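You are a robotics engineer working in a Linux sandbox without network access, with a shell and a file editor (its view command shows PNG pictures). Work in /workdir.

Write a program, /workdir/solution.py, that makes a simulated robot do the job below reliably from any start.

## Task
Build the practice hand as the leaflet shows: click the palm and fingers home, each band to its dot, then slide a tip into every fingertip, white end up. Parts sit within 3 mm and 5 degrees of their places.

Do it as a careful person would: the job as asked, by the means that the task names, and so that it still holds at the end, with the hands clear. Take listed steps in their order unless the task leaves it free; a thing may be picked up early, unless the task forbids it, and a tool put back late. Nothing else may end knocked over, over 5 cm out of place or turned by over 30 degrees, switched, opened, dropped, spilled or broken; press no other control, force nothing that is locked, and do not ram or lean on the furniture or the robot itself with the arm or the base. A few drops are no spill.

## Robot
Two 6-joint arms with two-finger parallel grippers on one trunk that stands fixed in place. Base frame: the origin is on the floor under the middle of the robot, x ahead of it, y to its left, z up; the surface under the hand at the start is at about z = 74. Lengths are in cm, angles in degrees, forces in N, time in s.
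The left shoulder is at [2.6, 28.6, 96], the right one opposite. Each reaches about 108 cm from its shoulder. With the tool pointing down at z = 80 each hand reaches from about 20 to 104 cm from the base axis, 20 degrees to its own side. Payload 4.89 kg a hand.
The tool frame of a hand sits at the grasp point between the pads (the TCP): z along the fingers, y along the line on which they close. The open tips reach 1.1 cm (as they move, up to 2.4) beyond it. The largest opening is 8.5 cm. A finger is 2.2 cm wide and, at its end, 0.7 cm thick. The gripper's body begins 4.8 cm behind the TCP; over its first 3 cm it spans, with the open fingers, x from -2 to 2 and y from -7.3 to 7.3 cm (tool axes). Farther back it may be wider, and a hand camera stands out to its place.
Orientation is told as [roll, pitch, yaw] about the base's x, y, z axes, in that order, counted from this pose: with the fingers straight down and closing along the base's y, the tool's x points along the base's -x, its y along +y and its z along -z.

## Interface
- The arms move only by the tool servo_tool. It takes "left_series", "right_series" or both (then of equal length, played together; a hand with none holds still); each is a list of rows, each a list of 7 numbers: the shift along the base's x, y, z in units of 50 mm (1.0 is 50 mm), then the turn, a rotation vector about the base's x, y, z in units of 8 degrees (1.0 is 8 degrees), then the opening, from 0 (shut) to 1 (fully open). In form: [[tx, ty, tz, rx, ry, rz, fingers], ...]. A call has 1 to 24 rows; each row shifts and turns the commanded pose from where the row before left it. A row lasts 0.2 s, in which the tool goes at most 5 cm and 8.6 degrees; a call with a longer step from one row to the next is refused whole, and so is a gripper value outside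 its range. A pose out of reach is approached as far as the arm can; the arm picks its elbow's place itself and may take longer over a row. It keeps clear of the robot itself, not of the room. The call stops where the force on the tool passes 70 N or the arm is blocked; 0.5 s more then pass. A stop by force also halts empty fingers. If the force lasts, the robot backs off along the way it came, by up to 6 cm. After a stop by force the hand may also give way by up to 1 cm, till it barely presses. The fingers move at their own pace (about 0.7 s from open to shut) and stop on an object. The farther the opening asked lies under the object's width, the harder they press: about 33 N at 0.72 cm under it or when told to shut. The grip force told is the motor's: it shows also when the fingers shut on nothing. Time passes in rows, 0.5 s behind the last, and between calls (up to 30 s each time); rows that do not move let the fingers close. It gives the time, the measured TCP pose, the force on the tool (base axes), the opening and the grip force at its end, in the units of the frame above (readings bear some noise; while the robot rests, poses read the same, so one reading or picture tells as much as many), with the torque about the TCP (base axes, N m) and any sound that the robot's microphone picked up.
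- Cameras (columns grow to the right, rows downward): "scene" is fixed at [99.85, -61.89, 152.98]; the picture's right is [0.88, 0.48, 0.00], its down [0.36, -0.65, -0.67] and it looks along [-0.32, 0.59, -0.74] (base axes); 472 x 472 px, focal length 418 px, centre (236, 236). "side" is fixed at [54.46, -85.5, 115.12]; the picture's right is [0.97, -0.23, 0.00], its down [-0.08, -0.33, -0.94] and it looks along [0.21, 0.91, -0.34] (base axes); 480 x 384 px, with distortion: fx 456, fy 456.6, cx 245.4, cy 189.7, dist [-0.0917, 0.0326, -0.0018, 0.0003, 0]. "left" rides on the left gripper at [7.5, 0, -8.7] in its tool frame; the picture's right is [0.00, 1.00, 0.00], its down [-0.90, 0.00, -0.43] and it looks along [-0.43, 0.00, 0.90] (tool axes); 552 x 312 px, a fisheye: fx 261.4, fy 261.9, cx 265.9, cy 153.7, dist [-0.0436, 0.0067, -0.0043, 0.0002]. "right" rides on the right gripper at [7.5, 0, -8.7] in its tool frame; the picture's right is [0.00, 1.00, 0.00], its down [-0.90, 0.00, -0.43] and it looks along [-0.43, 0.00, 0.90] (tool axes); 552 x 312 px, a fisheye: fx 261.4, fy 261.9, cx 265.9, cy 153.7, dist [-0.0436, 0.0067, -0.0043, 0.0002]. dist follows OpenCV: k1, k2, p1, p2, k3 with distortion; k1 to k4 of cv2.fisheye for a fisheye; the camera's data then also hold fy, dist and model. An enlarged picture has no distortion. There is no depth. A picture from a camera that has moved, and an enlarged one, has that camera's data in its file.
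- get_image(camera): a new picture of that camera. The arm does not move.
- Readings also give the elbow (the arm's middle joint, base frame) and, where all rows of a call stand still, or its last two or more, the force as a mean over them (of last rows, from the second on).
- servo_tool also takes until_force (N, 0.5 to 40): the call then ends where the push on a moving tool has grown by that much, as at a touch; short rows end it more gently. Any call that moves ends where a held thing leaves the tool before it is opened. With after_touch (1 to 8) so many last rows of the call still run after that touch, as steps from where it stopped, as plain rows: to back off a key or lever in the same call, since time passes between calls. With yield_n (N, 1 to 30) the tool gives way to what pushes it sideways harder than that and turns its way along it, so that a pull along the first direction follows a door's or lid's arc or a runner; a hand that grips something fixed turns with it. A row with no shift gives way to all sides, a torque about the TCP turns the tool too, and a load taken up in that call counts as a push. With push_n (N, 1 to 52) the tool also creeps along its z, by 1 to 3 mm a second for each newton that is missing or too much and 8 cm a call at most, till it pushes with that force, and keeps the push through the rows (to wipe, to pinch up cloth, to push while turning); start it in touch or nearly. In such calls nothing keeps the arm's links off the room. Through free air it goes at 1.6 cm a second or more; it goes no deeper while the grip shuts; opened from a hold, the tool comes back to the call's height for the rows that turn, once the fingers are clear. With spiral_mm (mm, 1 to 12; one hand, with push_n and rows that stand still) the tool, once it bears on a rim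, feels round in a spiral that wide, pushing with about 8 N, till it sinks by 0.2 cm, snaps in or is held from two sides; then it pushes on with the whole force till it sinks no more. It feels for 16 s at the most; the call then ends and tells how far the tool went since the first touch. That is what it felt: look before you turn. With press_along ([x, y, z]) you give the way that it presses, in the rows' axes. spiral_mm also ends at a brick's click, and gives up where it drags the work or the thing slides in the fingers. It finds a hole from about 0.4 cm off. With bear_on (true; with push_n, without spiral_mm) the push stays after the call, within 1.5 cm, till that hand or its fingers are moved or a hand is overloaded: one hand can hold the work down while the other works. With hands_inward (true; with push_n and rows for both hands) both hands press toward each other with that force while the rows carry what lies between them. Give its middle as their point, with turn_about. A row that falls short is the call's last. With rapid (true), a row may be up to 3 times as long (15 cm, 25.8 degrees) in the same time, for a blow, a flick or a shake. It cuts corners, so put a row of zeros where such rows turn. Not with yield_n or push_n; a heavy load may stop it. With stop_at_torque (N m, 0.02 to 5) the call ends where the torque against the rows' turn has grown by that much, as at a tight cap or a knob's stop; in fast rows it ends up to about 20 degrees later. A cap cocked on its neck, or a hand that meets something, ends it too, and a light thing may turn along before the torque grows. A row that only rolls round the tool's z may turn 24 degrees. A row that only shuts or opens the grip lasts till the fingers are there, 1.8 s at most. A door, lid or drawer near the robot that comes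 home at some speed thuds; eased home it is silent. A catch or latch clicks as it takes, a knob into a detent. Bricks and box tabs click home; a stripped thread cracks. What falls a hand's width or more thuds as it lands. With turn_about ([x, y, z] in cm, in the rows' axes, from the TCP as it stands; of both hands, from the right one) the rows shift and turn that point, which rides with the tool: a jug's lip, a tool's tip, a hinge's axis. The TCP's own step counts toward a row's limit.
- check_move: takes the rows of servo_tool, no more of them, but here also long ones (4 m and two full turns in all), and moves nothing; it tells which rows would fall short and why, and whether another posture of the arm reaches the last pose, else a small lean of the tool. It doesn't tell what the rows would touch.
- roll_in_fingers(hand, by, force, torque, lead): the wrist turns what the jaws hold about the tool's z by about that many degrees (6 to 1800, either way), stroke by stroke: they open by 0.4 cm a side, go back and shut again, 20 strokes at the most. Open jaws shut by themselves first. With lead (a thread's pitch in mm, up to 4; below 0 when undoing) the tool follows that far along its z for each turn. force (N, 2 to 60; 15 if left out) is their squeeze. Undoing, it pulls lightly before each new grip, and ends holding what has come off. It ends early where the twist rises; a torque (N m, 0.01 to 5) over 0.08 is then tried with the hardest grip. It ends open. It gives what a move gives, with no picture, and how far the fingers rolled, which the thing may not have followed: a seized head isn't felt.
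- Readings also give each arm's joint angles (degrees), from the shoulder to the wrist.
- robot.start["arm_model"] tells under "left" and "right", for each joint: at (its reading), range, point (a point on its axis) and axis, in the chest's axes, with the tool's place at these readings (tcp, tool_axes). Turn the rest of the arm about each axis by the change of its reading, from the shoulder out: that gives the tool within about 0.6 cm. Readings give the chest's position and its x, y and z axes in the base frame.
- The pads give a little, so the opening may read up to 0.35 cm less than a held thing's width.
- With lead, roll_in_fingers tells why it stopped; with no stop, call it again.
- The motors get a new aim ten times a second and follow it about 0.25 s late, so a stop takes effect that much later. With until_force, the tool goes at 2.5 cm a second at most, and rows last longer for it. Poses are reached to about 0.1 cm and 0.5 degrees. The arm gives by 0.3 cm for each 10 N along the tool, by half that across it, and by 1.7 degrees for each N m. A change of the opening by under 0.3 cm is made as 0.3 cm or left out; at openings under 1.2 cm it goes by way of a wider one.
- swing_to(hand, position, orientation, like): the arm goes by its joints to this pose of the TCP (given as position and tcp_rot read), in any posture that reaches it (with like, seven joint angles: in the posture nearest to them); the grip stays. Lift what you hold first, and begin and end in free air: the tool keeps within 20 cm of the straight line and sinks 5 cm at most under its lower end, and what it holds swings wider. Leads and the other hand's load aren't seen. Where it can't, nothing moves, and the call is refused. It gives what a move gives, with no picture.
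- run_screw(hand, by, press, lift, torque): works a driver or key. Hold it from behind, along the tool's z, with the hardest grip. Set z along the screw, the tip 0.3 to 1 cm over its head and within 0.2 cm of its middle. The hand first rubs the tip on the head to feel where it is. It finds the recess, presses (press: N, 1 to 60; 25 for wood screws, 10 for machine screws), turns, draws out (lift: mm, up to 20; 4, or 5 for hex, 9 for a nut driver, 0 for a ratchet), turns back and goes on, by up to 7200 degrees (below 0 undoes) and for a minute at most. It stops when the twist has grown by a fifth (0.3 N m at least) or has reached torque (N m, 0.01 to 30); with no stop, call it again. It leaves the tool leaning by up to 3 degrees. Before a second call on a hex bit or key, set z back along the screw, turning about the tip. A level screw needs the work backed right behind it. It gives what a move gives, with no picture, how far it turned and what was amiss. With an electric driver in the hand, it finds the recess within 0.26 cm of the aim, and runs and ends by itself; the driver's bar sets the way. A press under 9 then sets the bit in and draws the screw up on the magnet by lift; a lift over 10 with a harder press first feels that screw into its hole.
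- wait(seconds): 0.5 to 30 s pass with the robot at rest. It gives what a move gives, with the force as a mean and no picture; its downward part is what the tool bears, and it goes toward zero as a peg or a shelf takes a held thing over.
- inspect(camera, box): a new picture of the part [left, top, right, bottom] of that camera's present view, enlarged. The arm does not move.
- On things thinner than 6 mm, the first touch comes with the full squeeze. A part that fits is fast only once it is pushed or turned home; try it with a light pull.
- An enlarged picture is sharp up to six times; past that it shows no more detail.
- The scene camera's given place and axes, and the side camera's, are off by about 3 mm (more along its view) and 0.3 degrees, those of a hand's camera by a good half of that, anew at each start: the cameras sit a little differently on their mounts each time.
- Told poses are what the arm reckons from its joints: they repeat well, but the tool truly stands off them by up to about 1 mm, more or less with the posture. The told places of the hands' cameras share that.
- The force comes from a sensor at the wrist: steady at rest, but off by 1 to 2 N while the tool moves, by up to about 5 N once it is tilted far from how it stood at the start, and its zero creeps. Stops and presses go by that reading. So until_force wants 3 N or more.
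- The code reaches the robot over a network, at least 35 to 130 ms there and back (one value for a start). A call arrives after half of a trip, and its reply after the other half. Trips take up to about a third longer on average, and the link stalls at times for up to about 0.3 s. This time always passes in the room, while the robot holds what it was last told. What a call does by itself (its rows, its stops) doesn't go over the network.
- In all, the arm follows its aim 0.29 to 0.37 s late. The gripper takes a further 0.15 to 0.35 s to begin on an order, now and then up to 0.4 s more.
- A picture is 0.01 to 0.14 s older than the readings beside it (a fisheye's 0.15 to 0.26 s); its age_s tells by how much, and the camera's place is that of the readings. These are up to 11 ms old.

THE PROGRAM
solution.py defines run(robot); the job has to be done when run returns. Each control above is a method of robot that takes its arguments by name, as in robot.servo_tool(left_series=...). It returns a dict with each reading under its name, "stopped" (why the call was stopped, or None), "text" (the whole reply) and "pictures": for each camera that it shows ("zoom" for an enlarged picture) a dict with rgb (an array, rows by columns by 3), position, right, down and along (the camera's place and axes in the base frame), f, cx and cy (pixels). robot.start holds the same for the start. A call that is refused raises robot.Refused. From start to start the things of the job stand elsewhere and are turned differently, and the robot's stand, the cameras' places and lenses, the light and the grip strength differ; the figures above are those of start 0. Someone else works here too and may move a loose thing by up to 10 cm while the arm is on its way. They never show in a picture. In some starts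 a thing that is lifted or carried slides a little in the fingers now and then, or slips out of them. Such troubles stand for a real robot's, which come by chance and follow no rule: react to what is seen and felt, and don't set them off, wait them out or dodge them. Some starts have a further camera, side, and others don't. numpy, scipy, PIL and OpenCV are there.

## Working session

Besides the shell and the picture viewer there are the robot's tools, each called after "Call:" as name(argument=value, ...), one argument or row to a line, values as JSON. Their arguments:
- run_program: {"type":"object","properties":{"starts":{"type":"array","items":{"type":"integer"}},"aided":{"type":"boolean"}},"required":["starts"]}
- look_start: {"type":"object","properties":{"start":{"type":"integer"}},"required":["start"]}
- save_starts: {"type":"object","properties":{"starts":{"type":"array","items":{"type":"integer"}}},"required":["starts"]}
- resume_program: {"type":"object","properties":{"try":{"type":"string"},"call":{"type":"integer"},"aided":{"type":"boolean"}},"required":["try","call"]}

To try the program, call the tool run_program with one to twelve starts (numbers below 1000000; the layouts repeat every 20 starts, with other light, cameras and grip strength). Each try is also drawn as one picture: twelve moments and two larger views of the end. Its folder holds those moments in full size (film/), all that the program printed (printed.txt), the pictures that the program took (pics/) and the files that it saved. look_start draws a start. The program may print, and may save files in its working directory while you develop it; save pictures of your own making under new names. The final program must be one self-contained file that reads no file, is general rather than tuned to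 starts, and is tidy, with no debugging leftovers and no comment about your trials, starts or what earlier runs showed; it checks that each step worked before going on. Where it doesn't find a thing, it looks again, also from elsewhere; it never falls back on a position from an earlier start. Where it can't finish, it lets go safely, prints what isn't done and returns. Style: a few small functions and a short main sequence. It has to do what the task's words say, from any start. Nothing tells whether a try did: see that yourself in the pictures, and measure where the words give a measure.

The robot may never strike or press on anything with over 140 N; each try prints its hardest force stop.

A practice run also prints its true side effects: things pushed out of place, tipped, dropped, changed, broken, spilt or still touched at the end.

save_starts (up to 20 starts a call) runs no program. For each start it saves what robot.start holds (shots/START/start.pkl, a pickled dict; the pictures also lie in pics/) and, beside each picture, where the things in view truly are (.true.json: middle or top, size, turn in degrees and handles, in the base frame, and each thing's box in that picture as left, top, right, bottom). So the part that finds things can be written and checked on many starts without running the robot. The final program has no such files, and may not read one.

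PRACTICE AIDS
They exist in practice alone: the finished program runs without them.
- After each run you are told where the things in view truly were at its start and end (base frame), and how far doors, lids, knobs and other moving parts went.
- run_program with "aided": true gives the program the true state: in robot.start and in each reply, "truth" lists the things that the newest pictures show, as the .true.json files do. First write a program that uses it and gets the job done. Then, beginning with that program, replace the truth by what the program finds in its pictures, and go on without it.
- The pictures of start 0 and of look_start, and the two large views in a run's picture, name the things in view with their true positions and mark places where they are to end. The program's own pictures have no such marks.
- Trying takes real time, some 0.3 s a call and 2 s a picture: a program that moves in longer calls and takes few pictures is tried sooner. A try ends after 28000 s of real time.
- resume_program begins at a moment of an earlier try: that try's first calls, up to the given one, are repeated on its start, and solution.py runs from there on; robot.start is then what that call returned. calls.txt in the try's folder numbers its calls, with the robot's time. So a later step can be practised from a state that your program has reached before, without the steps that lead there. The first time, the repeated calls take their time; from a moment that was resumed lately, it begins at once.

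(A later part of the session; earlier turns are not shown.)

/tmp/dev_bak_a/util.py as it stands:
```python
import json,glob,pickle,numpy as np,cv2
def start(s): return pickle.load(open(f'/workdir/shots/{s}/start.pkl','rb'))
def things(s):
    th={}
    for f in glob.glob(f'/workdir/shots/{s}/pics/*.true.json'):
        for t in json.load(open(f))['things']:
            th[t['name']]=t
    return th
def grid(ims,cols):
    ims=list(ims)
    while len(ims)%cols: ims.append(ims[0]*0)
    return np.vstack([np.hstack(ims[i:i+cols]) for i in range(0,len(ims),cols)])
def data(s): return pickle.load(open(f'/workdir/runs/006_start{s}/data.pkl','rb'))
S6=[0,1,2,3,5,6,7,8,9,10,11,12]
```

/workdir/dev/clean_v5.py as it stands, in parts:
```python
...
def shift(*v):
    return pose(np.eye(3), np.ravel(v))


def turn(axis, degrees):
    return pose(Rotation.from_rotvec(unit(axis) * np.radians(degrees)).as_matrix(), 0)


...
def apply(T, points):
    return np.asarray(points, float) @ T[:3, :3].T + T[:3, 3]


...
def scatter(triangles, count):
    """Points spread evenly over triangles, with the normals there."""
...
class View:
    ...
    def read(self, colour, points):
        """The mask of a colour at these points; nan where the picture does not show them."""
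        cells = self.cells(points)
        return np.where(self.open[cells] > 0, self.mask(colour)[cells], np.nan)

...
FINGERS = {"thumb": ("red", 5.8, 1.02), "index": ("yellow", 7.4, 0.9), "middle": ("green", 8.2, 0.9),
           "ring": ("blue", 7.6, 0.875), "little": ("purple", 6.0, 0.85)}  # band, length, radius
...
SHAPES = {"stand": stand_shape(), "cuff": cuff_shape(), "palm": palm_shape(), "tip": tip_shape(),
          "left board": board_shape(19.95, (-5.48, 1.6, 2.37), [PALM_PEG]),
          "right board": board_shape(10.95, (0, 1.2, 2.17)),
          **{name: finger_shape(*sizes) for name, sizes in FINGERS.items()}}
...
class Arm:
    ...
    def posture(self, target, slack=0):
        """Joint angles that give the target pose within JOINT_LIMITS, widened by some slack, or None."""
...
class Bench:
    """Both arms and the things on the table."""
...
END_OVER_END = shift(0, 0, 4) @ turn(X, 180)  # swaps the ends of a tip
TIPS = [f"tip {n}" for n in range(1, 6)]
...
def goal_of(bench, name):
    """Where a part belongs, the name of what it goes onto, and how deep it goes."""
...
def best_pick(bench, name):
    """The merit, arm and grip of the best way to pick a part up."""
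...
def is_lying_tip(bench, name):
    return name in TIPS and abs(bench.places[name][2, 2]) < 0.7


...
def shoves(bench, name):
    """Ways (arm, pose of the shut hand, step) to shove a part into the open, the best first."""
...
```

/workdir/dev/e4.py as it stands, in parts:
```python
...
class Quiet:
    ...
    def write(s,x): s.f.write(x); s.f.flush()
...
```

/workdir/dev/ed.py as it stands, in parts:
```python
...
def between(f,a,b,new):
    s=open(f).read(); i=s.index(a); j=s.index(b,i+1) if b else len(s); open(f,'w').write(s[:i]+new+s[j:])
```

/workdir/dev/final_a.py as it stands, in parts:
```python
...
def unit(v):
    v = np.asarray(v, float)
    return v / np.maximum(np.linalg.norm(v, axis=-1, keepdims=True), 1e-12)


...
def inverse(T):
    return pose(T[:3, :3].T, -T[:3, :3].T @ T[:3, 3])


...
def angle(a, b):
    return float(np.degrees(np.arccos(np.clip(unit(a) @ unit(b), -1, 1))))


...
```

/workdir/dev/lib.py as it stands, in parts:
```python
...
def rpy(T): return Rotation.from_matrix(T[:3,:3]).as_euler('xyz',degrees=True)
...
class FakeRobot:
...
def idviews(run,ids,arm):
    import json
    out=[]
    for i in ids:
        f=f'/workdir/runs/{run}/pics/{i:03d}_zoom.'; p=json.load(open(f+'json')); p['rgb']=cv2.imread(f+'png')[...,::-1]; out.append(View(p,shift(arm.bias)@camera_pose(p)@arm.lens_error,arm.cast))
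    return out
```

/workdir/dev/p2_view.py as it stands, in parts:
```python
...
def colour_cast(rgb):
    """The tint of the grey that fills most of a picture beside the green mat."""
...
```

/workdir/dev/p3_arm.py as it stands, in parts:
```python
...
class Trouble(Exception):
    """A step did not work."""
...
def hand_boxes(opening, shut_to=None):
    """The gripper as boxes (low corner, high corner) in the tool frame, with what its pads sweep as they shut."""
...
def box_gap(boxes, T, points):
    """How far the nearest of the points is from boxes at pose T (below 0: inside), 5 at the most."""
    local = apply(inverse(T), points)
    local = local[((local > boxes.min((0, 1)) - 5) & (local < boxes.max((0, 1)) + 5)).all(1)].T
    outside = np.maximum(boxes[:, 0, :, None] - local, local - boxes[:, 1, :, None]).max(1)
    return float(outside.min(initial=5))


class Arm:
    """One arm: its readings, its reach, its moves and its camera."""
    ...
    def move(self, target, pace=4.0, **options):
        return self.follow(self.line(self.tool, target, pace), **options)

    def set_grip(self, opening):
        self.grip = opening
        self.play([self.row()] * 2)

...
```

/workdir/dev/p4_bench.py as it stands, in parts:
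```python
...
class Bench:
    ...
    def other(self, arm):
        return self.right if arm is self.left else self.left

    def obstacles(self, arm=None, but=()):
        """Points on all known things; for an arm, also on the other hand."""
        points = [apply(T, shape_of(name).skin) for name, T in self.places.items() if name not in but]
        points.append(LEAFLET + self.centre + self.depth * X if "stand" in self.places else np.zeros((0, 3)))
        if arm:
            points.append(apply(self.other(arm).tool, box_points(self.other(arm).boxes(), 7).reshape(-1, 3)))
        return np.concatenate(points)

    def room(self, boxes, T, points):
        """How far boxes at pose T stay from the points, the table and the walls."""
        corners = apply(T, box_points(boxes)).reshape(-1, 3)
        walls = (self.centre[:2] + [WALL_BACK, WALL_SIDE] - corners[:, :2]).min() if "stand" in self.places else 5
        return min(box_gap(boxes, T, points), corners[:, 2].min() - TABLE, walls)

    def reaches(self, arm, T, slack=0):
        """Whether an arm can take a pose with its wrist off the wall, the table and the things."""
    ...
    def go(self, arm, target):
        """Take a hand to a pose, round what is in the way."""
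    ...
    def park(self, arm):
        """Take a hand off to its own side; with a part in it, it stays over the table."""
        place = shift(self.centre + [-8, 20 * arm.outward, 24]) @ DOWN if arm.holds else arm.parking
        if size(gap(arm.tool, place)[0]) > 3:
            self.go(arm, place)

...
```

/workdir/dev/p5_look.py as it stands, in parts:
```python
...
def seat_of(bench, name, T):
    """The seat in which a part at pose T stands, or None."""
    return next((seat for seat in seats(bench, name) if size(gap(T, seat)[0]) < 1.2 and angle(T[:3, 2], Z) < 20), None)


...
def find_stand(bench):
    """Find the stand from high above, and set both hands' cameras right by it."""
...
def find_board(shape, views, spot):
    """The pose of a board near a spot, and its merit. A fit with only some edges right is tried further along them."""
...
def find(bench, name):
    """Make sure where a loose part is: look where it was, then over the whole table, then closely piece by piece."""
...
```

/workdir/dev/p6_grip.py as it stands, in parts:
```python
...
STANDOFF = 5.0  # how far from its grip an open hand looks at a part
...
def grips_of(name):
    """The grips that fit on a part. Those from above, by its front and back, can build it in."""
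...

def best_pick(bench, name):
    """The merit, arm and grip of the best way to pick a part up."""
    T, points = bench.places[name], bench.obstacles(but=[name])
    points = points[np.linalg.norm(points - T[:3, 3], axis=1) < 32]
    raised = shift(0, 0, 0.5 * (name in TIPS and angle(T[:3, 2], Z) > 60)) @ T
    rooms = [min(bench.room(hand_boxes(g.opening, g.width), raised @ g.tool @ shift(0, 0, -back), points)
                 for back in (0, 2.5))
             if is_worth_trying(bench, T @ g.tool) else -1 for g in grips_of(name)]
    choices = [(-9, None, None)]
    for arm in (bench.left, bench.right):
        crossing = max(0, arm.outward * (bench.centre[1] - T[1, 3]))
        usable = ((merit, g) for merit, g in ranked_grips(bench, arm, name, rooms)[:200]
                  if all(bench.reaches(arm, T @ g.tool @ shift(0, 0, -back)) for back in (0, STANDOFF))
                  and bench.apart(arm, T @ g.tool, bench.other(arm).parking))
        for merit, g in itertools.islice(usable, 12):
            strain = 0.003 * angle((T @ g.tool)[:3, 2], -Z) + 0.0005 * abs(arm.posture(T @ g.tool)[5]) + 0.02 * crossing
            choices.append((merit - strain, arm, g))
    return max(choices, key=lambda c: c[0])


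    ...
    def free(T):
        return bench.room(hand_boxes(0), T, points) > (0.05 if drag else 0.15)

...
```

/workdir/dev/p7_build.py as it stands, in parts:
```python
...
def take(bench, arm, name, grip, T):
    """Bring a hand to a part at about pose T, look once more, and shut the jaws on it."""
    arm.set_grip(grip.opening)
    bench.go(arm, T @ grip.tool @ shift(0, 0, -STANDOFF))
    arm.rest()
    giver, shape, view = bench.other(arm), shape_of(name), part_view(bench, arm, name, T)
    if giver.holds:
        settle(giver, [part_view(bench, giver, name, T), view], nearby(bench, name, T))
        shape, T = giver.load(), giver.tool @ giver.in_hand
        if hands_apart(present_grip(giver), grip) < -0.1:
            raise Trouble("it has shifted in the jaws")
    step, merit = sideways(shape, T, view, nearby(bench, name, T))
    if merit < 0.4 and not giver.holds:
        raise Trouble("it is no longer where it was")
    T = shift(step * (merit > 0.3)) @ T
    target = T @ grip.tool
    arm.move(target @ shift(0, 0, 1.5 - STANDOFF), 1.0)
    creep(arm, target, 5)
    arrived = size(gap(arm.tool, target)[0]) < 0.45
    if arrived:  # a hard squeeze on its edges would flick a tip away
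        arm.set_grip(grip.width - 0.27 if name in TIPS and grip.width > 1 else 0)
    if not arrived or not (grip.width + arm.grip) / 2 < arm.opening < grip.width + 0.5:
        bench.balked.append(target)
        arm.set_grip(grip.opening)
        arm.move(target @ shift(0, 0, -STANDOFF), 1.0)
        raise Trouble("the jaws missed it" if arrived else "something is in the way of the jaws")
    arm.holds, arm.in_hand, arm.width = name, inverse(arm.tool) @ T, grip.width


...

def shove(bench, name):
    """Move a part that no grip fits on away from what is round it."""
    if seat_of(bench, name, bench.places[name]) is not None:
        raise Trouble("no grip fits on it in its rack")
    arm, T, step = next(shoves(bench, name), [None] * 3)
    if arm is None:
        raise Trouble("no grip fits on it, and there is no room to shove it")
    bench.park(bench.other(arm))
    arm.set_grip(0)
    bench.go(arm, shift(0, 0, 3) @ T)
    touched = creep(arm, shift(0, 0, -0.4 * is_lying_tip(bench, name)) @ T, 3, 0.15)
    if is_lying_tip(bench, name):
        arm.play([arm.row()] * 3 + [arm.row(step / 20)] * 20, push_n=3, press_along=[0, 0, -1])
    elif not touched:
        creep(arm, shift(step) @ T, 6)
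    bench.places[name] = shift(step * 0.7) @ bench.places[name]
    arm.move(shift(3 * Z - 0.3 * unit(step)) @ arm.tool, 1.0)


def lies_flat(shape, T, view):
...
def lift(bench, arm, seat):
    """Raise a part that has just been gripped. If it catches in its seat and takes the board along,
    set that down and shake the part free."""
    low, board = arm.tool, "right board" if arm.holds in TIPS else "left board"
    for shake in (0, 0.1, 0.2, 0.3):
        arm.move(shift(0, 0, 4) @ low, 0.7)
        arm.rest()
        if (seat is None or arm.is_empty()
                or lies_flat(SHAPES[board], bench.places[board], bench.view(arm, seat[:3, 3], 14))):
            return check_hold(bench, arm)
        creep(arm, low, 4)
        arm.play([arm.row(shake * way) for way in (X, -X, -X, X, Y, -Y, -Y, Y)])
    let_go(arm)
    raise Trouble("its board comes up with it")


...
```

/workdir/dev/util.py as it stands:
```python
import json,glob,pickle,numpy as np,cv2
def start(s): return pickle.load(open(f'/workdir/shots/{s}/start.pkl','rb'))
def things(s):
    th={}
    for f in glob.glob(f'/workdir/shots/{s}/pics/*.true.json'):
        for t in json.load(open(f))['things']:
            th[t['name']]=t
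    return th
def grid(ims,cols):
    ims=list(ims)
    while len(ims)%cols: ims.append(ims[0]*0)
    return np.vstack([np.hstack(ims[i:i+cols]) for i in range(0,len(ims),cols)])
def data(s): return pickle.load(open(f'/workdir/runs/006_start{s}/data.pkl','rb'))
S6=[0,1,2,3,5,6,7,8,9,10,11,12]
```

```bash
cd /workdir/dev; cat lib.py; cat t_ad.py; cat t_ac.py; cat j4.py; cat dbg.py | head -80; cat mk.sh
```

```text
"""everything in final form, for offline work"""
for f in ('p0_geom','p1_shape','p2_view','p2c_find','p2b_parts','p3_arm','p4_bench','p5_look','p6_grip','p7_build'): exec(open(f'/workdir/dev/{f}.py').read())
import pickle,time
from util import *
np.set_printoptions(precision=3, suppress=True, linewidth=160)
def draw(items, v, scale=1.0, label=''):
    im = cv2.resize(v.image[..., ::-1].clip(0,255).astype(np.uint8),None,fx=scale,fy=scale,interpolation=cv2.INTER_CUBIC if scale>1 else cv2.INTER_AREA)
    for shape,T in items:
        for p in v.project(outline(shape, T, v, (), False)[0]): cv2.circle(im, tuple(np.round(((p+.5)*scale-.5) * 16).astype(int)), 9, (255, 255, 0), -1, cv2.LINE_AA, 4)
    cv2.putText(im,label,(3,14),0,0.5,(0,255,255),1)
    return im
def rpy(T): return Rotation.from_matrix(T[:3,:3]).as_euler('xyz',degrees=True)
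def views6(s,names,side='L'):
    e,cast,_=pickle.load(open('/workdir/dev/cal6.pkl','rb'))[s][side]; d=data(s)[0]
    return [View(d[n],camera_pose(d[n])@e,cast) for n in names if n in d]
S9=[4,13,14,15,16,17,18,19]
def toview(d):
    v=View.__new__(View); v.__dict__.update(d); v.image=v.image.astype(np.float32); v.masks={}; return v
def load9(s):
    L,P=pickle.load(open(f'/workdir/runs/009_start{s}/views.pkl','rb')); return [[toview(d) for d in vs] for vs in L],P
class FakeRobot:
    def __init__(s,n): s.start=start(n)
def rec(run,n):
    d=pickle.load(open(f'/workdir/runs/{run}/v{n:03d}.pkl','rb')); d['views']=[toview(v) for v in d['views']]; d['others']=[(SHAPES[a],b) for a,b in d['others']]; return d
def state(run,n):
    d=pickle.load(open(f'/workdir/runs/{run}/state{n:03d}.pkl','rb')); b=Bench(FakeRobot(0)); b.places,b.built=d['places'],d['built']; b.balked=[]
    for a in (b.left,b.right): a.__dict__.update(d['arms'][a.side])
    return b
def topview(b,name,extra=(),span=14,px=500):
    """top view round a part: obstacles coloured by height"""
    c=apply(b.places[name],shape_of(name).middle); im=np.full((px,px,3),255,np.uint8); k=px/2/span
    def uv(p): return np.c_[px/2-(p[:,1]-c[1])*k,px/2-(p[:,0]-c[0])*k].round().astype(int)
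    P=b.obstacles(but=[name]); P=P[np.argsort(P[:,2])]
    for p,z in zip(uv(P),P[:,2]): g=int(max(0,225-(z-74)*35)); cv2.circle(im,tuple(p),2,(g,g,g),-1)
    for p in uv(apply(b.places[name],shape_of(name).skin)): cv2.circle(im,tuple(p),1,(0,0,255),-1)
    for pts,col in extra:
        for p in uv(pts): cv2.circle(im,tuple(p),1,col,-1)
    return im
def picviews(run,idx,arm):
    import glob,json
    fs=sorted(glob.glob(f'/workdir/runs/{run}/pics/*_zoom.png'),key=lambda f:int(f.split('/')[-1].split('_')[0])); out=[]
    for i in idx:
        p=json.load(open(fs[i][:-3]+'json')); p['rgb']=cv2.imread(fs[i])[...,::-1]; out.append(View(p,shift(arm.bias)@camera_pose(p)@arm.lens_error,arm.cast))
    return out
def idviews(run,ids,arm):
    import json
    out=[]
    for i in ids:
        f=f'/workdir/runs/{run}/pics/{i:03d}_zoom.'; p=json.load(open(f+'json')); p['rgb']=cv2.imread(f+'png')[...,::-1]; out.append(View(p,shift(arm.bias)@camera_pose(p)@arm.lens_error,arm.cast))
    return out
from t_ac import *
b=bench288(); R='060_start288'; import json
for i,arm in ((632,b.right),):
    p=json.load(open(f'/workdir/runs/{R}/pics/{i}_zoom.json')); print({k:p[k] for k in p if k!='text'})
    C=camera_pose(p); print(C)
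import glob
for f in sorted(glob.glob(f'/workdir/runs/{R}/pics/63[0-9]_*.json'))+sorted(glob.glob(f'/workdir/runs/{R}/pics/64[0-9]_*.json')): print(f)
for i in (632,644,645):
  p=json.load(open(f'/workdir/runs/{R}/pics/{i}_zoom.json')); C=camera_pose(p)
  for arm in (b.right,):
    M=arm.mount; 
    # camera place only: the tool's z is within the mount's pitch of the camera's axis
    print(i,C[:3,3],C[:3,2])
from lib import *
def bench288():
    b=Bench(FakeRobot(8))
    b.places['stand']=shift(73.3,-1,73.95); b.places['left board']=shift(69.3,28.2,73.95); b.places['right board']=shift(70.3,-30,73.95)@turn(Z,-21)
    for n in ['cuff','palm',*FINGERS]: g=goal_of(b,n); b.places[n]=g[0]; b.built[n]=g[1]
    return b
FLIP=shift(0,0,4)@turn(X,180)
if __name__=='__main__':
    b=bench288(); R='060_start288'; sh=SHAPES['tip']
    vs=idviews(R,(454,458,461),b.right); b.right.cast=np.median([colour_cast(v.image) for v in vs],0); print(b.right.cast)
    vs=idviews(R,(454,458,461,462,463),b.right)
    for i,y in enumerate((-5,0,5,10)): b.places[f'tip {i+1}']=b.places['right board']@shift(0.05,y,1.0)
    T,m=search(b,'tip 5',vs,around(np.array([70,-25]),24)); print(m,apply(T,[[0,0,0],[0,0,4]]),T[2])
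    for ids in ((620,624,628),):
        cv=idviews(R,ids,b.right)
        for S in (T,T@FLIP):
            for kw in (dict(spread=(0.3,4.0),coarse=()),dict(spread=(1.0,4.0))):
                U,m=recognise(sh,[S],cv,(),**kw); print(round(m,2),apply(U,[[0,0,0],[0,0,4]]).ravel(),U[2,:3],colour_shares(sh,U,cv,white=True).ravel())
        U,m=search(b,'tip 5',cv,around(apply(T,sh.middle),5)); print('search',round(m,2),apply(U,[[0,0,0],[0,0,4]]).ravel(),U[2,:3],colour_shares(sh,U,cv,white=True).ravel())
    cv2.imwrite('../v/a.png',np.hstack([draw([(sh,U)],v,400/v.image.shape[0]) for v in cv]))

import base64
def where(b,n):
    T=b.places[n]; c=apply(T,[0,0,2])-b.centre
    print('AT',n,c.round(2),'r',round(size(c[:2]),2),'axis',T[:3,2].round(2),'gap',round(np.linalg.norm((apply(T,SHAPES['tip'].corners)-b.centre)[:,:2],axis=1).min()-6.2,2))
    return c
_shoves=shoves
def shoves(b,n):
    for arm,T,step in _shoves(b,n):
        where(b,n); print('SHOVE',arm.side,'lean',round(angle(T[:3,2],-Z)),'step',step.round(1)); yield arm,T,step
def _run(robot):
    s = pickle.loads(base64.b64decode(START)); s['pictures']={k:dict(v,rgb=np.zeros((312,552,3),np.uint8)) for k,v in s['pictures'].items()}
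    class R: start = s
    b=Bench(R)
    for a in (b.left,b.right): a.robot=robot; a.rest(); a.grip=a.opening
    b.places['stand']=shift(73.3,9,73.95); b.places['left board']=shift(69.3,38.2,73.95)
    for n in ('cuff','palm',*FINGERS): b.places[n]=goal_of(b,n)[0]; b.built[n]=goal_of(b,n)[1]
    b.park(b.right); survey(b,-1,TIPS); survey(b,1,[])
    for bear in (-40,10):
      n=next(n for n in TIPS if n not in b.built and n in b.places and seat_of(b,n,b.places[n]) is not None and abs(b.places[n][1,3]+20.5)>2)
      try:
        arm=pick(b,n); out=turn(Z,180-bear)[:3,0]
        b.go(arm,shift(b.centre+10.5*out+7.5*Z)@turn(Z,90-bear if bear>0 else -90-bear)@turn(Y,25)@DOWN if False else shift(b.centre+10.5*out+7*Z)@turn(Z,-bear)@DOWN)
        b.places[n]=arm.tool@arm.in_hand; let_go(arm)
      except Trouble as t: print(t); recover(b)
      try:
        for k in range(5):
            find(b,n); c=where(b,n); T=b.places[n]
            if size(c[:2])<7.1 or not is_lying_tip(b,n): break
            arm=b.right; b.park(b.left); arm.set_grip(0); out=unit(c*[1,1,0])
            far=max((apply(T,[0,0,z]) for z in (1,2,3)),key=lambda p:size((p-b.centre)[:2]))
            H=shut_hand(far+0.3*out+0.1*Z,heading(out)+180,0)
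            step=-out*min(4,size((far-b.centre)[:2])+0.3-7.45)
            b.go(arm,shift(0,0,3)@H); creep(arm,shift(0,0,-.4)@H,3,0.15)
            arm.play([arm.row()] * 3 + [arm.row(step / 20)] * 20, push_n=3, press_along=[0, 0, -1])
            b.places[n]=shift(step*0.8)@T; arm.move(shift(3*Z)@arm.tool,1.0)
      except Trouble as t: print(t); recover(b)
      install(b,n)
    stand_clear(b)


# ================================================================ development hooks
import pickle, time as _time, traceback
np.set_printoptions(precision=2, suppress=True, linewidth=170)
def rpy(T): return Rotation.from_matrix(T[:3,:3]).as_euler('xyz',degrees=True)
def draw(items, v, name, others=()):
    im = v.image[..., ::-1].clip(0,255).astype(np.uint8).copy(); im[v.open==0]=im[v.open==0]//2+60
    for shape,T in items:
        for p in v.project(outline(shape, T, v, others, False)[0]): cv2.circle(im, tuple(np.round(p * 16).astype(int)), 9, (255, 255, 0), -1, cv2.LINE_AA, 4)
    cv2.imwrite(name+'.jpg',im)
TN={'palm':'practice palm','cuff':'gold wrist cuff','thumb':'practice thumb','stand':'hand stand'}
import sys
CNT=[0]; B=[]
_init=Bench.__init__
def init(self,robot): _init(self,robot); B.append(self)
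Bench.__init__=init
_recognise=recognise; _play=Arm.play; _note=Arm.note
def tag(): return '/'.join(f.name for f in traceback.extract_stack() if f.name in('pick','lift','take','check_hold','hand_over','measure','insert','click_home','check_built','recover','put_down','follow_stand','push','examine','survey','verify','seat','press','creep','find_stand','sideways','settle','shove'))
def recognise(shape,starts,views,others=(),*a,**k):
    T,m=_recognise(shape,starts,views,others,*a,**k); t=tag()
    if T is not None and not('survey' in t or 'find_stand' in t or 'calibrate' in t):
        CNT[0]+=1; d=gap(starts[0]@shift(shape.middle),T@shift(shape.middle))
        print(f'[{CNT[0]}] {t} merit {m:.2f} moved {d[0]} {d[1]}',[a.opening for a in (B[0].left,B[0].right) if a.holds])
        if 'examine' not in t:
            nm={id(v.corners):k for k,v in SHAPES.items()}
            pickle.dump(dict(tag=t,name=nm[id(shape.corners)],squash=(shape.edges,shape.triangles),starts=starts,T=T,merit=m,others=[(nm[id(a.corners)],b) for a,b in others],tools={a.side:(a.tool,a.opening) for a in (B[0].left,B[0].right)},views=[dict(v.__dict__,masks={},image=v.image.round().astype(np.uint8)) for v in views]),open(f'v{CNT[0]:03d}.pkl','wb'))
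            for i,v in enumerate(views): draw([(shape,T)],v,f'v{CNT[0]:03d}_{i}',others)
    return T,m
def play(self,rows,**o):
    before=self.tool; r=_play(self,rows,**o)
    if o or r or (not np.any(np.array(rows)[:,:6]) and self.grip==0):
        x=self.reply['text']; extra=' | '.join(l for l in x.split('\n') if not l.startswith(('left_','right_','chest','time','left joints','right joints')))
        print(f"  t{self.reply['time']:.0f} {tag()} {self.side} {len(rows)} {o} went {gap(before,self.tool)[0]} at {self.tool[:3,3]} F {self.force} open {self.opening} {self.reply[self.side+'_gripper_force']} {extra[:200].replace('the force on the tool changed by as much as was asked; the commanded pose now lies on the row','FORCE')}")
    return r
Arm.play=play

def _tinit(self,*a):
    Exception.__init__(self,*a); b=B[0] if B else None
    if b: pickle.dump(dict(depth=b.depth,places=b.places,built=b.built,arms={x.side:{k:v for k,v in x.__dict__.items() if k not in('robot','lens','reply','set_grip')} for x in (b.left,b.right)}),open(f'state{CNT[0]:03d}.pkl','wb'))
Trouble.__init__=_tinit
#!/bin/sh
cd /workdir/dev; cat p0_geom.py p1_shape.py p2_view.py p2c_find.py p2b_parts.py p3_arm.py p4_bench.py p5_look.py p6_grip.py p7_build.py "$@" > ../solution.py; python -m py_compile ../solution.py
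```

```bash
cd /workdir/dev; mkdir -p bak5; cp p[0-7]*.py bak5/; nproc
cat > t_ah.py <<'E'
from lib import *
import sys
from multiprocessing import Pool
if len(sys.argv)>2: exec(open(sys.argv[2]).read())
sh=SHAPES['tip']
def mk(sx=73.3,sy=-1,ntips=4):
    b=Bench(FakeRobot(18))
    b.places['stand']=shift(sx,sy,73.95); b.places['left board']=shift(sx-3,sy+29,73.95); b.places['right board']=shift(sx-3.3,sy-29.3,73.95)@turn(Z,5)
    for n in ['cuff','palm',*FINGERS,*TIPS[:ntips]]: g=goal_of(b,n); b.places[n]=g[0]; b.built[n]=g[1]
    for a in (b.left,b.right): a.tool=a.parking; a.joints=a.posture(a.parking)
    return b
def leaning(b,bear,lean,flip):
    """tip standing on the disc, leaning against the wrist"""
    tree=KDTree(np.concatenate([apply(b.places[n],scatter(SHAPES[n].triangles,40000)[0]) for n in ('cuff','palm')]))
    for r in np.arange(7,1.5,-0.03):
        T=shift(b.centre+1.63*Z)@turn(Z,bear)@shift(-r,0,0)@turn(Y,lean)@(END_OVER_END if flip else np.eye(4))
        if tree.query(apply(T,sh.skin))[0].min()<0.05: return T
def flat(b,bear,r,yaw):
    p=turn(Z,bear)[:3,0]*-r
    T=shift(b.centre+p+(1.69 if r<6.2 else .14)*Z)@turn(Z,bear+yaw)@turn(Y,90)@shift(0,0,-2)
    rr=np.linalg.norm((apply(T,sh.corners)-b.centre)[:,:2],axis=1)
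    if r>=6.2 and rr.min()<6.2: return None
    q=(apply(T,sh.skin)-b.centre)[:,:2]/[2.3,3.0]
    if np.linalg.norm(q,axis=1).min()<1: return None
    return T
def ramp(b,bear,lean,skew):
    """one end on the mat, resting on the disc's rim"""
    d=1.5/np.tan(np.radians(lean))
    return shift(b.centre+.1*Z)@turn(Z,bear)@shift(-6.2,0,0)@turn(Z,skew)@shift(-d-.1,0,0)@turn(Y,90-lean)
def judge(c):
    b=mk(*c[0]); T=globals()[c[1]](b,*c[2:])
    if T is None: return c,'-',0
    b.places['tip 5']=T; t=time.process_time()
    m,arm,g=best_pick(b,'tip 5')
    if arm: return c,'P',time.process_time()-t
    s=next(shoves(b,'tip 5'),None)
    return c,('D' if is_lying_tip(b,'tip 5') else 'S') if s else 'X',time.process_time()-t
if __name__=='__main__':
    st=(73.3,-1); bears=range(-180,180,30)
    rows={'lean':[('leaning',l,f) for l in (10,22,35,50) for f in (0,1)],
          'flat':[('flat',r,y) for r,y in [(2.95,90),(3.6,90),(4.4,90),(5.3,90),(4.5,0),(5.2,0),(4.5,45),(6.9,90),(7.5,90),(8.3,0),(8,45)]],
          'ramp':[('ramp',l,s) for l in (24,40,60) for s in (0,30)]}[sys.argv[1]]
    with Pool(4) as p:
        print(' '*22,' '.join(f'{x:5d}' for x in bears))
        for r in rows:
            res=p.map(judge,[(st,r[0],x,*r[1:]) for x in bears])
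            print(f'{str(r):22s}',' '.join(f'{k:>2s}{t:3.0f}' for _,k,t in res),flush=True)
E
export OMP_NUM_THREADS=1 OPENBLAS_NUM_THREADS=1; timeout 560 python3 t_ah.py lean
```

```text
2
                        -180  -150  -120   -90   -60   -30     0    30    60    90   120   150
('leaning', 10, 0)      X 79  X 79  X 79  X 80  X 92  X 91  X 92  X 91  X 84  X 85  X 84  X 82
```

```bash
cd /workdir/dev; cat > t_ai.py <<'E'
import sys
A=sys.argv[1:]; sys.argv=sys.argv[:1]
from t_ah import *
def best_room(b,name):
    T,points=b.places[name],b.obstacles(but=[name]); points=points[np.linalg.norm(points-T[:3,3],axis=1)<32]
    out=[]
    for g in grips_of(name):
        if angle((T@g.tool)[:3,2],-Z)<LIM:
            out.append((min(b.room(hand_boxes(g.opening,g.width),T@g.tool@shift(0,0,-k),points) for k in (0,2.5)),g))
    for r,g in sorted(out,key=lambda x:-x[0]):
        if any(all(b.reaches(a,T@g.tool@shift(0,0,-k)) for k in (0,STANDOFF)) for a in (b.left,b.right)): return r
    return -9
LIM=float(A[1])
bears=range(-180,180,30); b=mk()
rows={'lean':[('leaning',l,f) for l in (10,22,35,50) for f in (0,1)],
      'flat':[('flat',r,y) for r,y in [(2.95,90),(3.6,90),(4.4,90),(5.3,90),(4.5,0),(5.2,0),(4.5,45),(6.9,90),(7.5,90),(8.3,0),(8,45)]],
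      'ramp':[('ramp',l,s) for l in (24,40,60) for s in (0,30)]}[A[0]]
print(' '*22,' '.join(f'{x:5d}' for x in bears))
for r in rows:
    o=[]
    for x in bears:
        T=globals()[r[0]](b,x,*r[1:]); b.places.pop('tip 5',None)
        if T is None: o.append('    -'); continue
        b.places['tip 5']=T; o.append(f'{best_room(b,"tip 5"):5.2f}')
    print(f'{str(r):22s}',' '.join(o),flush=True)
E
export OMP_NUM_THREADS=1 OPENBLAS_NUM_THREADS=1; (timeout 560 python3 t_ai.py lean 50 > /tmp/a.txt; timeout 200 python3 t_ai.py ramp 50 >> /tmp/a.txt) & timeout 560 python3 t_ai.py flat 50; wait; cat /tmp/a.txt
```

```text
                        -180  -150  -120   -90   -60   -30     0    30    60    90   120   150
('flat', 2.95, 90)     -1.88     -     -     -     -     - -0.87     -     -     -     -     -
('flat', 3.6, 90)      -1.80 -1.78 -0.84 -0.47 -0.45 -0.71 -0.87 -0.86 -0.59 -0.85 -1.45 -1.71
('flat', 4.4, 90)      -1.80 -1.75 -1.00 -0.32 -0.23 -0.67 -0.82 -0.86 -0.57 -0.84 -1.11 -1.19
('flat', 5.3, 90)      -1.80 -1.36 -1.13 -0.10 -0.04 -0.57 -0.78 -0.86 -0.39 -0.81 -1.11 -0.59
('flat', 4.5, 0)       -2.08 -0.13     -     -     - -0.02 -0.08 -0.08     -     -     - -0.09
('flat', 5.2, 0)       -2.53  0.04  0.19  0.19  0.19  0.19  0.19  0.19  0.19  0.19  0.19  0.04
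('flat', 4.5, 45)      -0.08 -0.68 -0.81 -0.08 -0.08 -0.09 -0.09 -0.09 -0.08 -0.08 -0.12 -2.00
('flat', 6.9, 90)      -1.40 -1.83 -0.74 -0.47 -0.47 -0.47 -0.47 -0.47 -0.47 -0.60 -0.84 -0.47
('flat', 7.5, 90)      -1.02 -1.83 -0.66 -0.20 -0.28 -0.24 -0.30 -0.30 -0.26 -0.30 -0.84 -0.24
('flat', 8.3, 0)       -3.59 -0.19 -0.16 -0.16 -0.16 -0.16 -0.16 -0.16 -0.16 -0.16 -0.16 -0.19
('flat', 8, 45)        -1.85 -0.16 -0.16 -0.16 -0.16 -0.16 -0.16 -0.16 -0.16 -0.16 -0.19 -1.90
                        -180  -150  -120   -90   -60   -30     0    30    60    90   120   150
('leaning', 10, 0)     -2.70 -2.24  0.04  0.03  0.04 -0.03  0.03  0.03  0.10  0.06  0.06 -2.12
('leaning', 10, 1)     -3.47 -3.03  0.21  0.31  0.23  0.11  0.15  0.10  0.22  0.29  0.19 -3.08
('leaning', 22, 0)     -1.98 -1.98 -0.08 -0.09 -0.01  0.18  0.18  0.20  0.24  0.19  0.19 -1.98
('leaning', 22, 1)     -1.99 -1.99  0.36  0.40  0.37  0.23  0.21  0.25  0.26  0.31  0.30 -1.99
('leaning', 35, 0)     -1.83  0.37  0.05 -0.28  0.03  0.38  0.38  0.37  0.00  0.02  0.02  0.37
('leaning', 35, 1)     -1.94  0.16 -0.02 -0.40 -0.01  0.24  0.46  0.53  0.30  0.26  0.26  0.53
('leaning', 50, 0)     -9.00  0.12 -0.14 -0.42 -0.13  0.12  0.12  0.13  0.05 -0.10  0.04  0.13
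('leaning', 50, 1)     -9.00  0.32 -0.80 -0.84 -0.82  0.32  0.41  0.40 -0.10 -0.40 -0.07  0.40
                        -180  -150  -120   -90   -60   -30     0    30    60    90   120   150
('ramp', 24, 0)        -9.00 -9.00  0.57  0.57  0.57  0.57  0.57  0.57  0.57  0.57  0.57 -0.81
('ramp', 24, 30)       -9.00  0.32  0.32  0.32  0.32  0.33  0.33  0.33  0.32  0.32  0.33 -9.00
('ramp', 40, 0)        -9.00  0.17  0.17 -0.21  0.17  0.47  0.48  0.47  0.17  0.17  0.17  0.17
('ramp', 40, 30)       -9.00 -0.03 -0.09 -0.21 -0.03  0.32  0.31  0.26  0.15 -0.12  0.26 -9.00
('ramp', 60, 0)        -2.61 -1.98  0.07 -0.02  0.07  0.07  0.06  0.07  0.07  0.05  0.04  0.05
('ramp', 60, 30)       -1.59 -0.11 -0.13 -0.11 -0.11 -0.13 -0.11 -0.11  0.24  0.18 -0.17 -1.39
```

```bash
cd /workdir/dev; cat ed.py; python3 - <<'E'
import re
def sub(f,a,b):
    s=open(f).read(); assert s.count(a)==1,(f,a,s.count(a)); open(f,'w').write(s.replace(a,b))
sub('p6_grip.py','''def best_pick(bench, name):
    """The merit, arm and grip of the best way to pick a part up."""''','''def best_pick(bench, name, graze=0.0):
    """The merit, arm and grip of the best way to pick a part up; the hand may graze what is round it by so much."""''')
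sub('p6_grip.py','''                 for back in (0, 2.5))
''','''                 for back in (0, 2.5)) + graze
''')
sub('p7_build.py','''    arm.set_grip(grip.opening)
    bench.go(arm, T @ grip.tool @ shift(0, 0, -STANDOFF))
''','''    bench.balked.append(T @ grip.tool)  # until it has worked
    arm.set_grip(grip.opening)
    bench.go(arm, T @ grip.tool @ shift(0, 0, -STANDOFF))
''')
sub('p7_build.py','''        bench.balked.append(target)
''','')
sub('p7_build.py','''    arm.holds, arm.in_hand, arm.width = name, inverse(arm.tool) @ T, grip.width
''','''    bench.balked.pop()
    arm.holds, arm.in_hand, arm.width = name, inverse(arm.tool) @ T, grip.width
''')
sub('p7_build.py','''    """Move a part that no grip fits on away from what is round it."""
    if seat_of(bench, name, bench.places[name]) is not None:
        raise Trouble("no grip fits on it in its rack")
    arm, T, step = next(shoves(bench, name), [None] * 3)
    if arm is None:
        raise Trouble("no grip fits on it, and there is no room to shove it")
''','''    """Move a part that no grip fits on away from what is round it; tells whether there was a way to."""
    racked = seat_of(bench, name, bench.places[name]) is not None
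    arm, T, step = next(iter(()) if racked else shoves(bench, name), [None] * 3)
    if arm is None:
        return False
''')
sub('p7_build.py','''    arm.move(shift(3 * Z - 0.3 * unit(step)) @ arm.tool, 1.0)
''','''    arm.move(shift(3 * Z - 0.3 * unit(step)) @ arm.tool, 1.0)
    return True
''')
sub('p7_build.py','''    """Raise a part that has just been gripped. If it catches in its seat and takes the board along,
    set that down and shake the part free."""
    low, board = arm.tool, "right board" if arm.holds in TIPS else "left board"
    for shake in (0, 0.1, 0.2, 0.3):
        arm.move(shift(0, 0, 4) @ low, 0.7)
''','''    """Raise a part that has just been gripped; from under an overhang, the hand goes back the way it came.
    If the part catches in its seat and takes the board along, set that down and shake the part free."""
    low, board = arm.tool, "right board" if arm.holds in TIPS else "left board"
    rooms = [box_gap(hand_boxes(arm.opening), shift(0, 0, z) @ low, bench.obstacles()) for z in (0, 2, 4)]
    overhung = seat is None and min(rooms[1:]) < min(rooms[0] - 0.1, 0)
    for shake in (0, 0.1, 0.2, 0.3):
        arm.move(low @ shift(0, 0, -STANDOFF) if overhung else shift(0, 0, 4) @ low, 0.7)
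''')
sub('p7_build.py','''        if arm:
            break
        shove(bench, name)
    else:
        raise Trouble("no grip fits on it")
''','''        if arm or not shove(bench, name):
            _, arm, grip = (_, arm, grip) if arm else best_pick(bench, name, graze=0.3)
            break
    if not arm:
        raise Trouble("no grip fits on it")
''')
E
sed -n '/^def pick/,/^def meeting/p' p7_build.py
```

```text
def sub(f,a,b):
    s=open(f).read(); assert s.count(a)==1,(f,a,s.count(a)); open(f,'w').write(s.replace(a,b))
def between(f,a,b,new):
    s=open(f).read(); i=s.index(a); j=s.index(b,i+1) if b else len(s); open(f,'w').write(s[:i]+new+s[j:])
def pick(bench, name):
    """Find a part and lift it; gives the arm that holds it."""
    for _ in range(3):
        find(bench, name)
        _, arm, grip = best_pick(bench, name)
        if arm or not shove(bench, name):
            _, arm, grip = (_, arm, grip) if arm else best_pick(bench, name, graze=0.3)
            break
    if not arm:
        raise Trouble("no grip fits on it")
    bench.park(bench.other(arm))
    take(bench, arm, name, grip, bench.places[name])
    lift(bench, arm, seat_of(bench, name, bench.places.pop(name)))
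    return arm


def meeting(bench, giver, grip):
```

```bash
cd /workdir/dev; python3 - <<'E'
from ed import *
between('p7_build.py','def pick(','    bench.park(bench.other(arm))\n    take(','''def choose_pick(bench, name):
    """Find a part and choose an arm and a grip. Where none fits, the part is shoved, or else the hand may graze."""
    for _ in range(3):
        find(bench, name)
        _, arm, grip = best_pick(bench, name)
        if arm:
            return arm, grip
        if not shove(bench, name):
            return best_pick(bench, name, graze=0.3)[1:]
    return None, None


def pick(bench, name):
    """Find a part and lift it; gives the arm that holds it."""
    arm, grip = choose_pick(bench, name)
    if not arm:
        raise Trouble("no grip fits on it")
''')
E
awk 'length>120' p[0-7]*.py; diff bak5/p7_build.py p7_build.py
cat > recal.py <<'E'
"""redo a try's calibration from its saved pictures: recal.py RUN START"""
from lib import *
import sys,glob,json
run,s=sys.argv[1],int(sys.argv[2])
ids=sorted(int(f.split('/')[-1].split('_')[0]) for f in glob.glob(f'/workdir/runs/{run}/pics/*_zoom.png'))
it=iter(ids); b=Bench(FakeRobot(s))
def look(self,arm,point,width,distance,wishes,others=()): return idviews(run,[next(it) for _ in wishes],arm)
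Bench.look=look; Bench.park=lambda s,a:None; Arm.rest=lambda s:None
find_stand(b)
for a in (b.left,b.right):
    vs=idviews(run,[next(it) for _ in range(5)],a); a.cast=np.median([colour_cast(v.image) for v in vs[:3]],0)
    b.places[a.side+' board']=find_board(SHAPES[a.side+' board'],idviews(run,ids[ids.index(next(iter(ids[9:] if a is b.left else ids[14:]))):][:3],a),b.centre+[-3,30*a.outward,1])[0]
    print(a.lens_error[:3,3],a.bias,a.cast,b.places[a.side+' board'][:3,3])
print(b.centre,rpy(b.places['stand']))
pickle.dump(dict(places=b.places,arms={a.side:dict(lens_error=a.lens_error,bias=a.bias,cast=a.cast) for a in (b.left,b.right)}),open(f'/workdir/dev/cal{s}.pkl','wb'))
E
python3 recal.py 063_start298 298; sed -n 590,600p ../runs/063_start298/calls.txt
```

```text
86a87
>     bench.balked.append(T @ grip.tool)  # until it has worked
107d107
<         bench.balked.append(target)
110a111
>     bench.balked.pop()
122,125c123,125
<     """Move a part that no grip fits on away from what is round it."""
<     if seat_of(bench, name, bench.places[name]) is not None:
<         raise Trouble("no grip fits on it in its rack")
<     arm, T, step = next(shoves(bench, name), [None] * 3)
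---
>     """Move a part that no grip fits on away from what is round it; tells whether there was a way to."""
>     racked = seat_of(bench, name, bench.places[name]) is not None
>     arm, T, step = next(iter(()) if racked else shoves(bench, name), [None] * 3)
127c127
<         raise Trouble("no grip fits on it, and there is no room to shove it")
---
>         return False
137a138
>     return True
148,149c149,150
<     """Raise a part that has just been gripped. If it catches in its seat and takes the board along,
<     set that down and shake the part free."""
---
>     """Raise a part that has just been gripped; from under an overhang, the hand goes back the way it came.
>     If the part catches in its seat and takes the board along, set that down and shake the part free."""
150a152,153
>     rooms = [box_gap(hand_boxes(arm.opening), shift(0, 0, z) @ low, bench.obstacles()) for z in (0, 2, 4)]
>     overhung = seat is None and min(rooms[1:]) < min(rooms[0] - 0.1, 0)
152c155
<         arm.move(shift(0, 0, 4) @ low, 0.7)
---
>         arm.move(low @ shift(0, 0, -STANDOFF) if overhung else shift(0, 0, 4) @ low, 0.7)
163,164c166,167
< def pick(bench, name):
<     """Find a part and lift it; gives the arm that holds it."""
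---
> def choose_pick(bench, name):
>     """Find a part and choose an arm and a grip. Where none fits, the part is shoved, or else the hand may graze."""
169,171c172,181
<             break
<         shove(bench, name)
<     else:
---
>             return arm, grip
>         if not shove(bench, name):
>             return best_pick(bench, name, graze=0.3)[1:]
>     return None, None
> 
> 
> def pick(bench, name):
>     """Find a part and lift it; gives the arm that holds it."""
>     arm, grip = choose_pick(bench, name)
>     if not arm:
[-0.059  0.044  0.203] [0. 0. 0.] [1.047 1.015 0.942] [70.592 27.949 73.916]
[0.009 0.147 0.204] [ 0.    -0.018  0.083] [1.019 1.01  0.972] [ 70.02  -30.249  73.93 ]
[73.314 -0.937 73.99 ] [-0.019 -0.021  0.084]
590 1113.0 s servo_tool
591 1114.0 s servo_tool
592 1115.1 s wait
593 1115.1 s inspect
594 1120.4 s servo_tool
595 1121.4 s wait
596 1121.5 s inspect
597 1155.0 s servo_tool
598 1158.0 s servo_tool
599 1159.1 s wait
600 1159.2 s inspect
```

```bash
cd /workdir/dev; cat drop2.py; echo ------; cat e4.py; echo -----; cat drop.py; cat show.sh
```

```text
_measure=measure; DR=set()
def measure(bench, arm, point, width):
    n=len(DR)
    if arm.holds in TIPS and len(bench.built) not in DR and width>8 and len(bench.built) in (7,9,11):
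        DR.add(len(bench.built)); arm.move(shift(1.6,0,0)@arm.tool,0.5); g=arm.grip; arm.set_grip(1.5); arm.set_grip(0); print('DROP',arm.holds)
    return _measure(bench,arm,point,width)
_shove=shove
def shove(bench,name):
    print('shove',(apply(bench.places[name],shape_of(name).middle)-bench.centre).round(1)); return _shove(bench,name)
------
_install=install; _run=run
def install(b,n): print('=====',n); return _install(b,n)
class Quiet:
    def __init__(s): s.f=open('log.txt','w')
    def write(s,x): s.f.write(x); s.f.flush()
    def flush(s): pass
def run(robot):
    out=sys.stdout; sys.stdout=Quiet()
    try: _run(robot)
    except Exception: traceback.print_exc(file=sys.stdout)
    sys.stdout=out; L=open('log.txt').read().split('\n')
    print(' | '.join(l[:110] for l in L if l and not l.startswith(('[',' ','=')))[:900], '| built',len(B[0].built))
-----

# deliberate drops: each part is let go with some chance after a random carried distance
_rng=np.random.default_rng(); PLAN={n:(_rng.uniform(5,55) if _rng.random()<PDROP(n) else 1e9) for n in PARTS}
_play2=Arm.play
def play2(self,rows,**o):
    if self.holds and not o and not B[0].other(self).holds and PLAN[self.holds]<1e8:
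        d=np.cumsum([5*size(r[:3]) for r in rows])
        if d[-1]>PLAN[self.holds] and self.grip==0:
            k=int(np.searchsorted(d,PLAN[self.holds])); PLAN[self.holds]=_rng.uniform(5,55) if _rng.random()<0.35 else 1e9; op=min(1,(self.width+2)/8.5)
            rest=(rows[k:]+[self.row()]*4)[:4]
            _play2(self,rows[:k]+[r[:6]+[op] for r in rest]); print(f'DROP {self.holds} {self.tool[:3,3].round(0)}'); _play2(self,[self.row()]*2); return 'dropped'
        PLAN[self.holds]-=d[-1]
    return _play2(self,rows,**o)
Arm.play=play2
_go=Bench.go
def run(robot):
    out=sys.stdout; sys.stdout=Quiet()
    try: _run(robot)
    except Exception: traceback.print_exc(file=sys.stdout)
    sys.stdout=out; L=open('log.txt').read().split('\n')
    L=[l[:60] for l in L if l and not l.startswith(('[',' ','=')) and '(dropped)' not in l]
    print(' | '.join(k+"+"*(len(list(g))-1) for k,g in itertools.groupby(L))[:900], '| built',len(B[0].built))

_install2=install
def install(b,n):
    try: return _install2(b,n)
    except Trouble as t:
        print('FAIL',n,CNT[0])
        if n in('cuff','palm') or n in FINGERS: raise
        b.built[n]=goal_of(b,n)[1]; b.places[n]=shift(0,0,-100)
        for a in (b.left,b.right):
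            if a.holds: put_down(b,a); b.places[n]=shift(0,0,-100)
#!/bin/sh
# show.sh run from to
sed -n "\#$2#,\#$3#p" /workdir/runs/$1/log.txt | sed -e "s/, 'press_along': \[0, 0, -1\]//; s/array//g; s/'s line, as far along as the tool got//; s/build_in/B/; s/until_force/u/; s/\['stopped'.*//; s/measure/m/; s/sideways\(.*\) \[[-0. ]*\] /sw\1 /" | cut -c1-160
```

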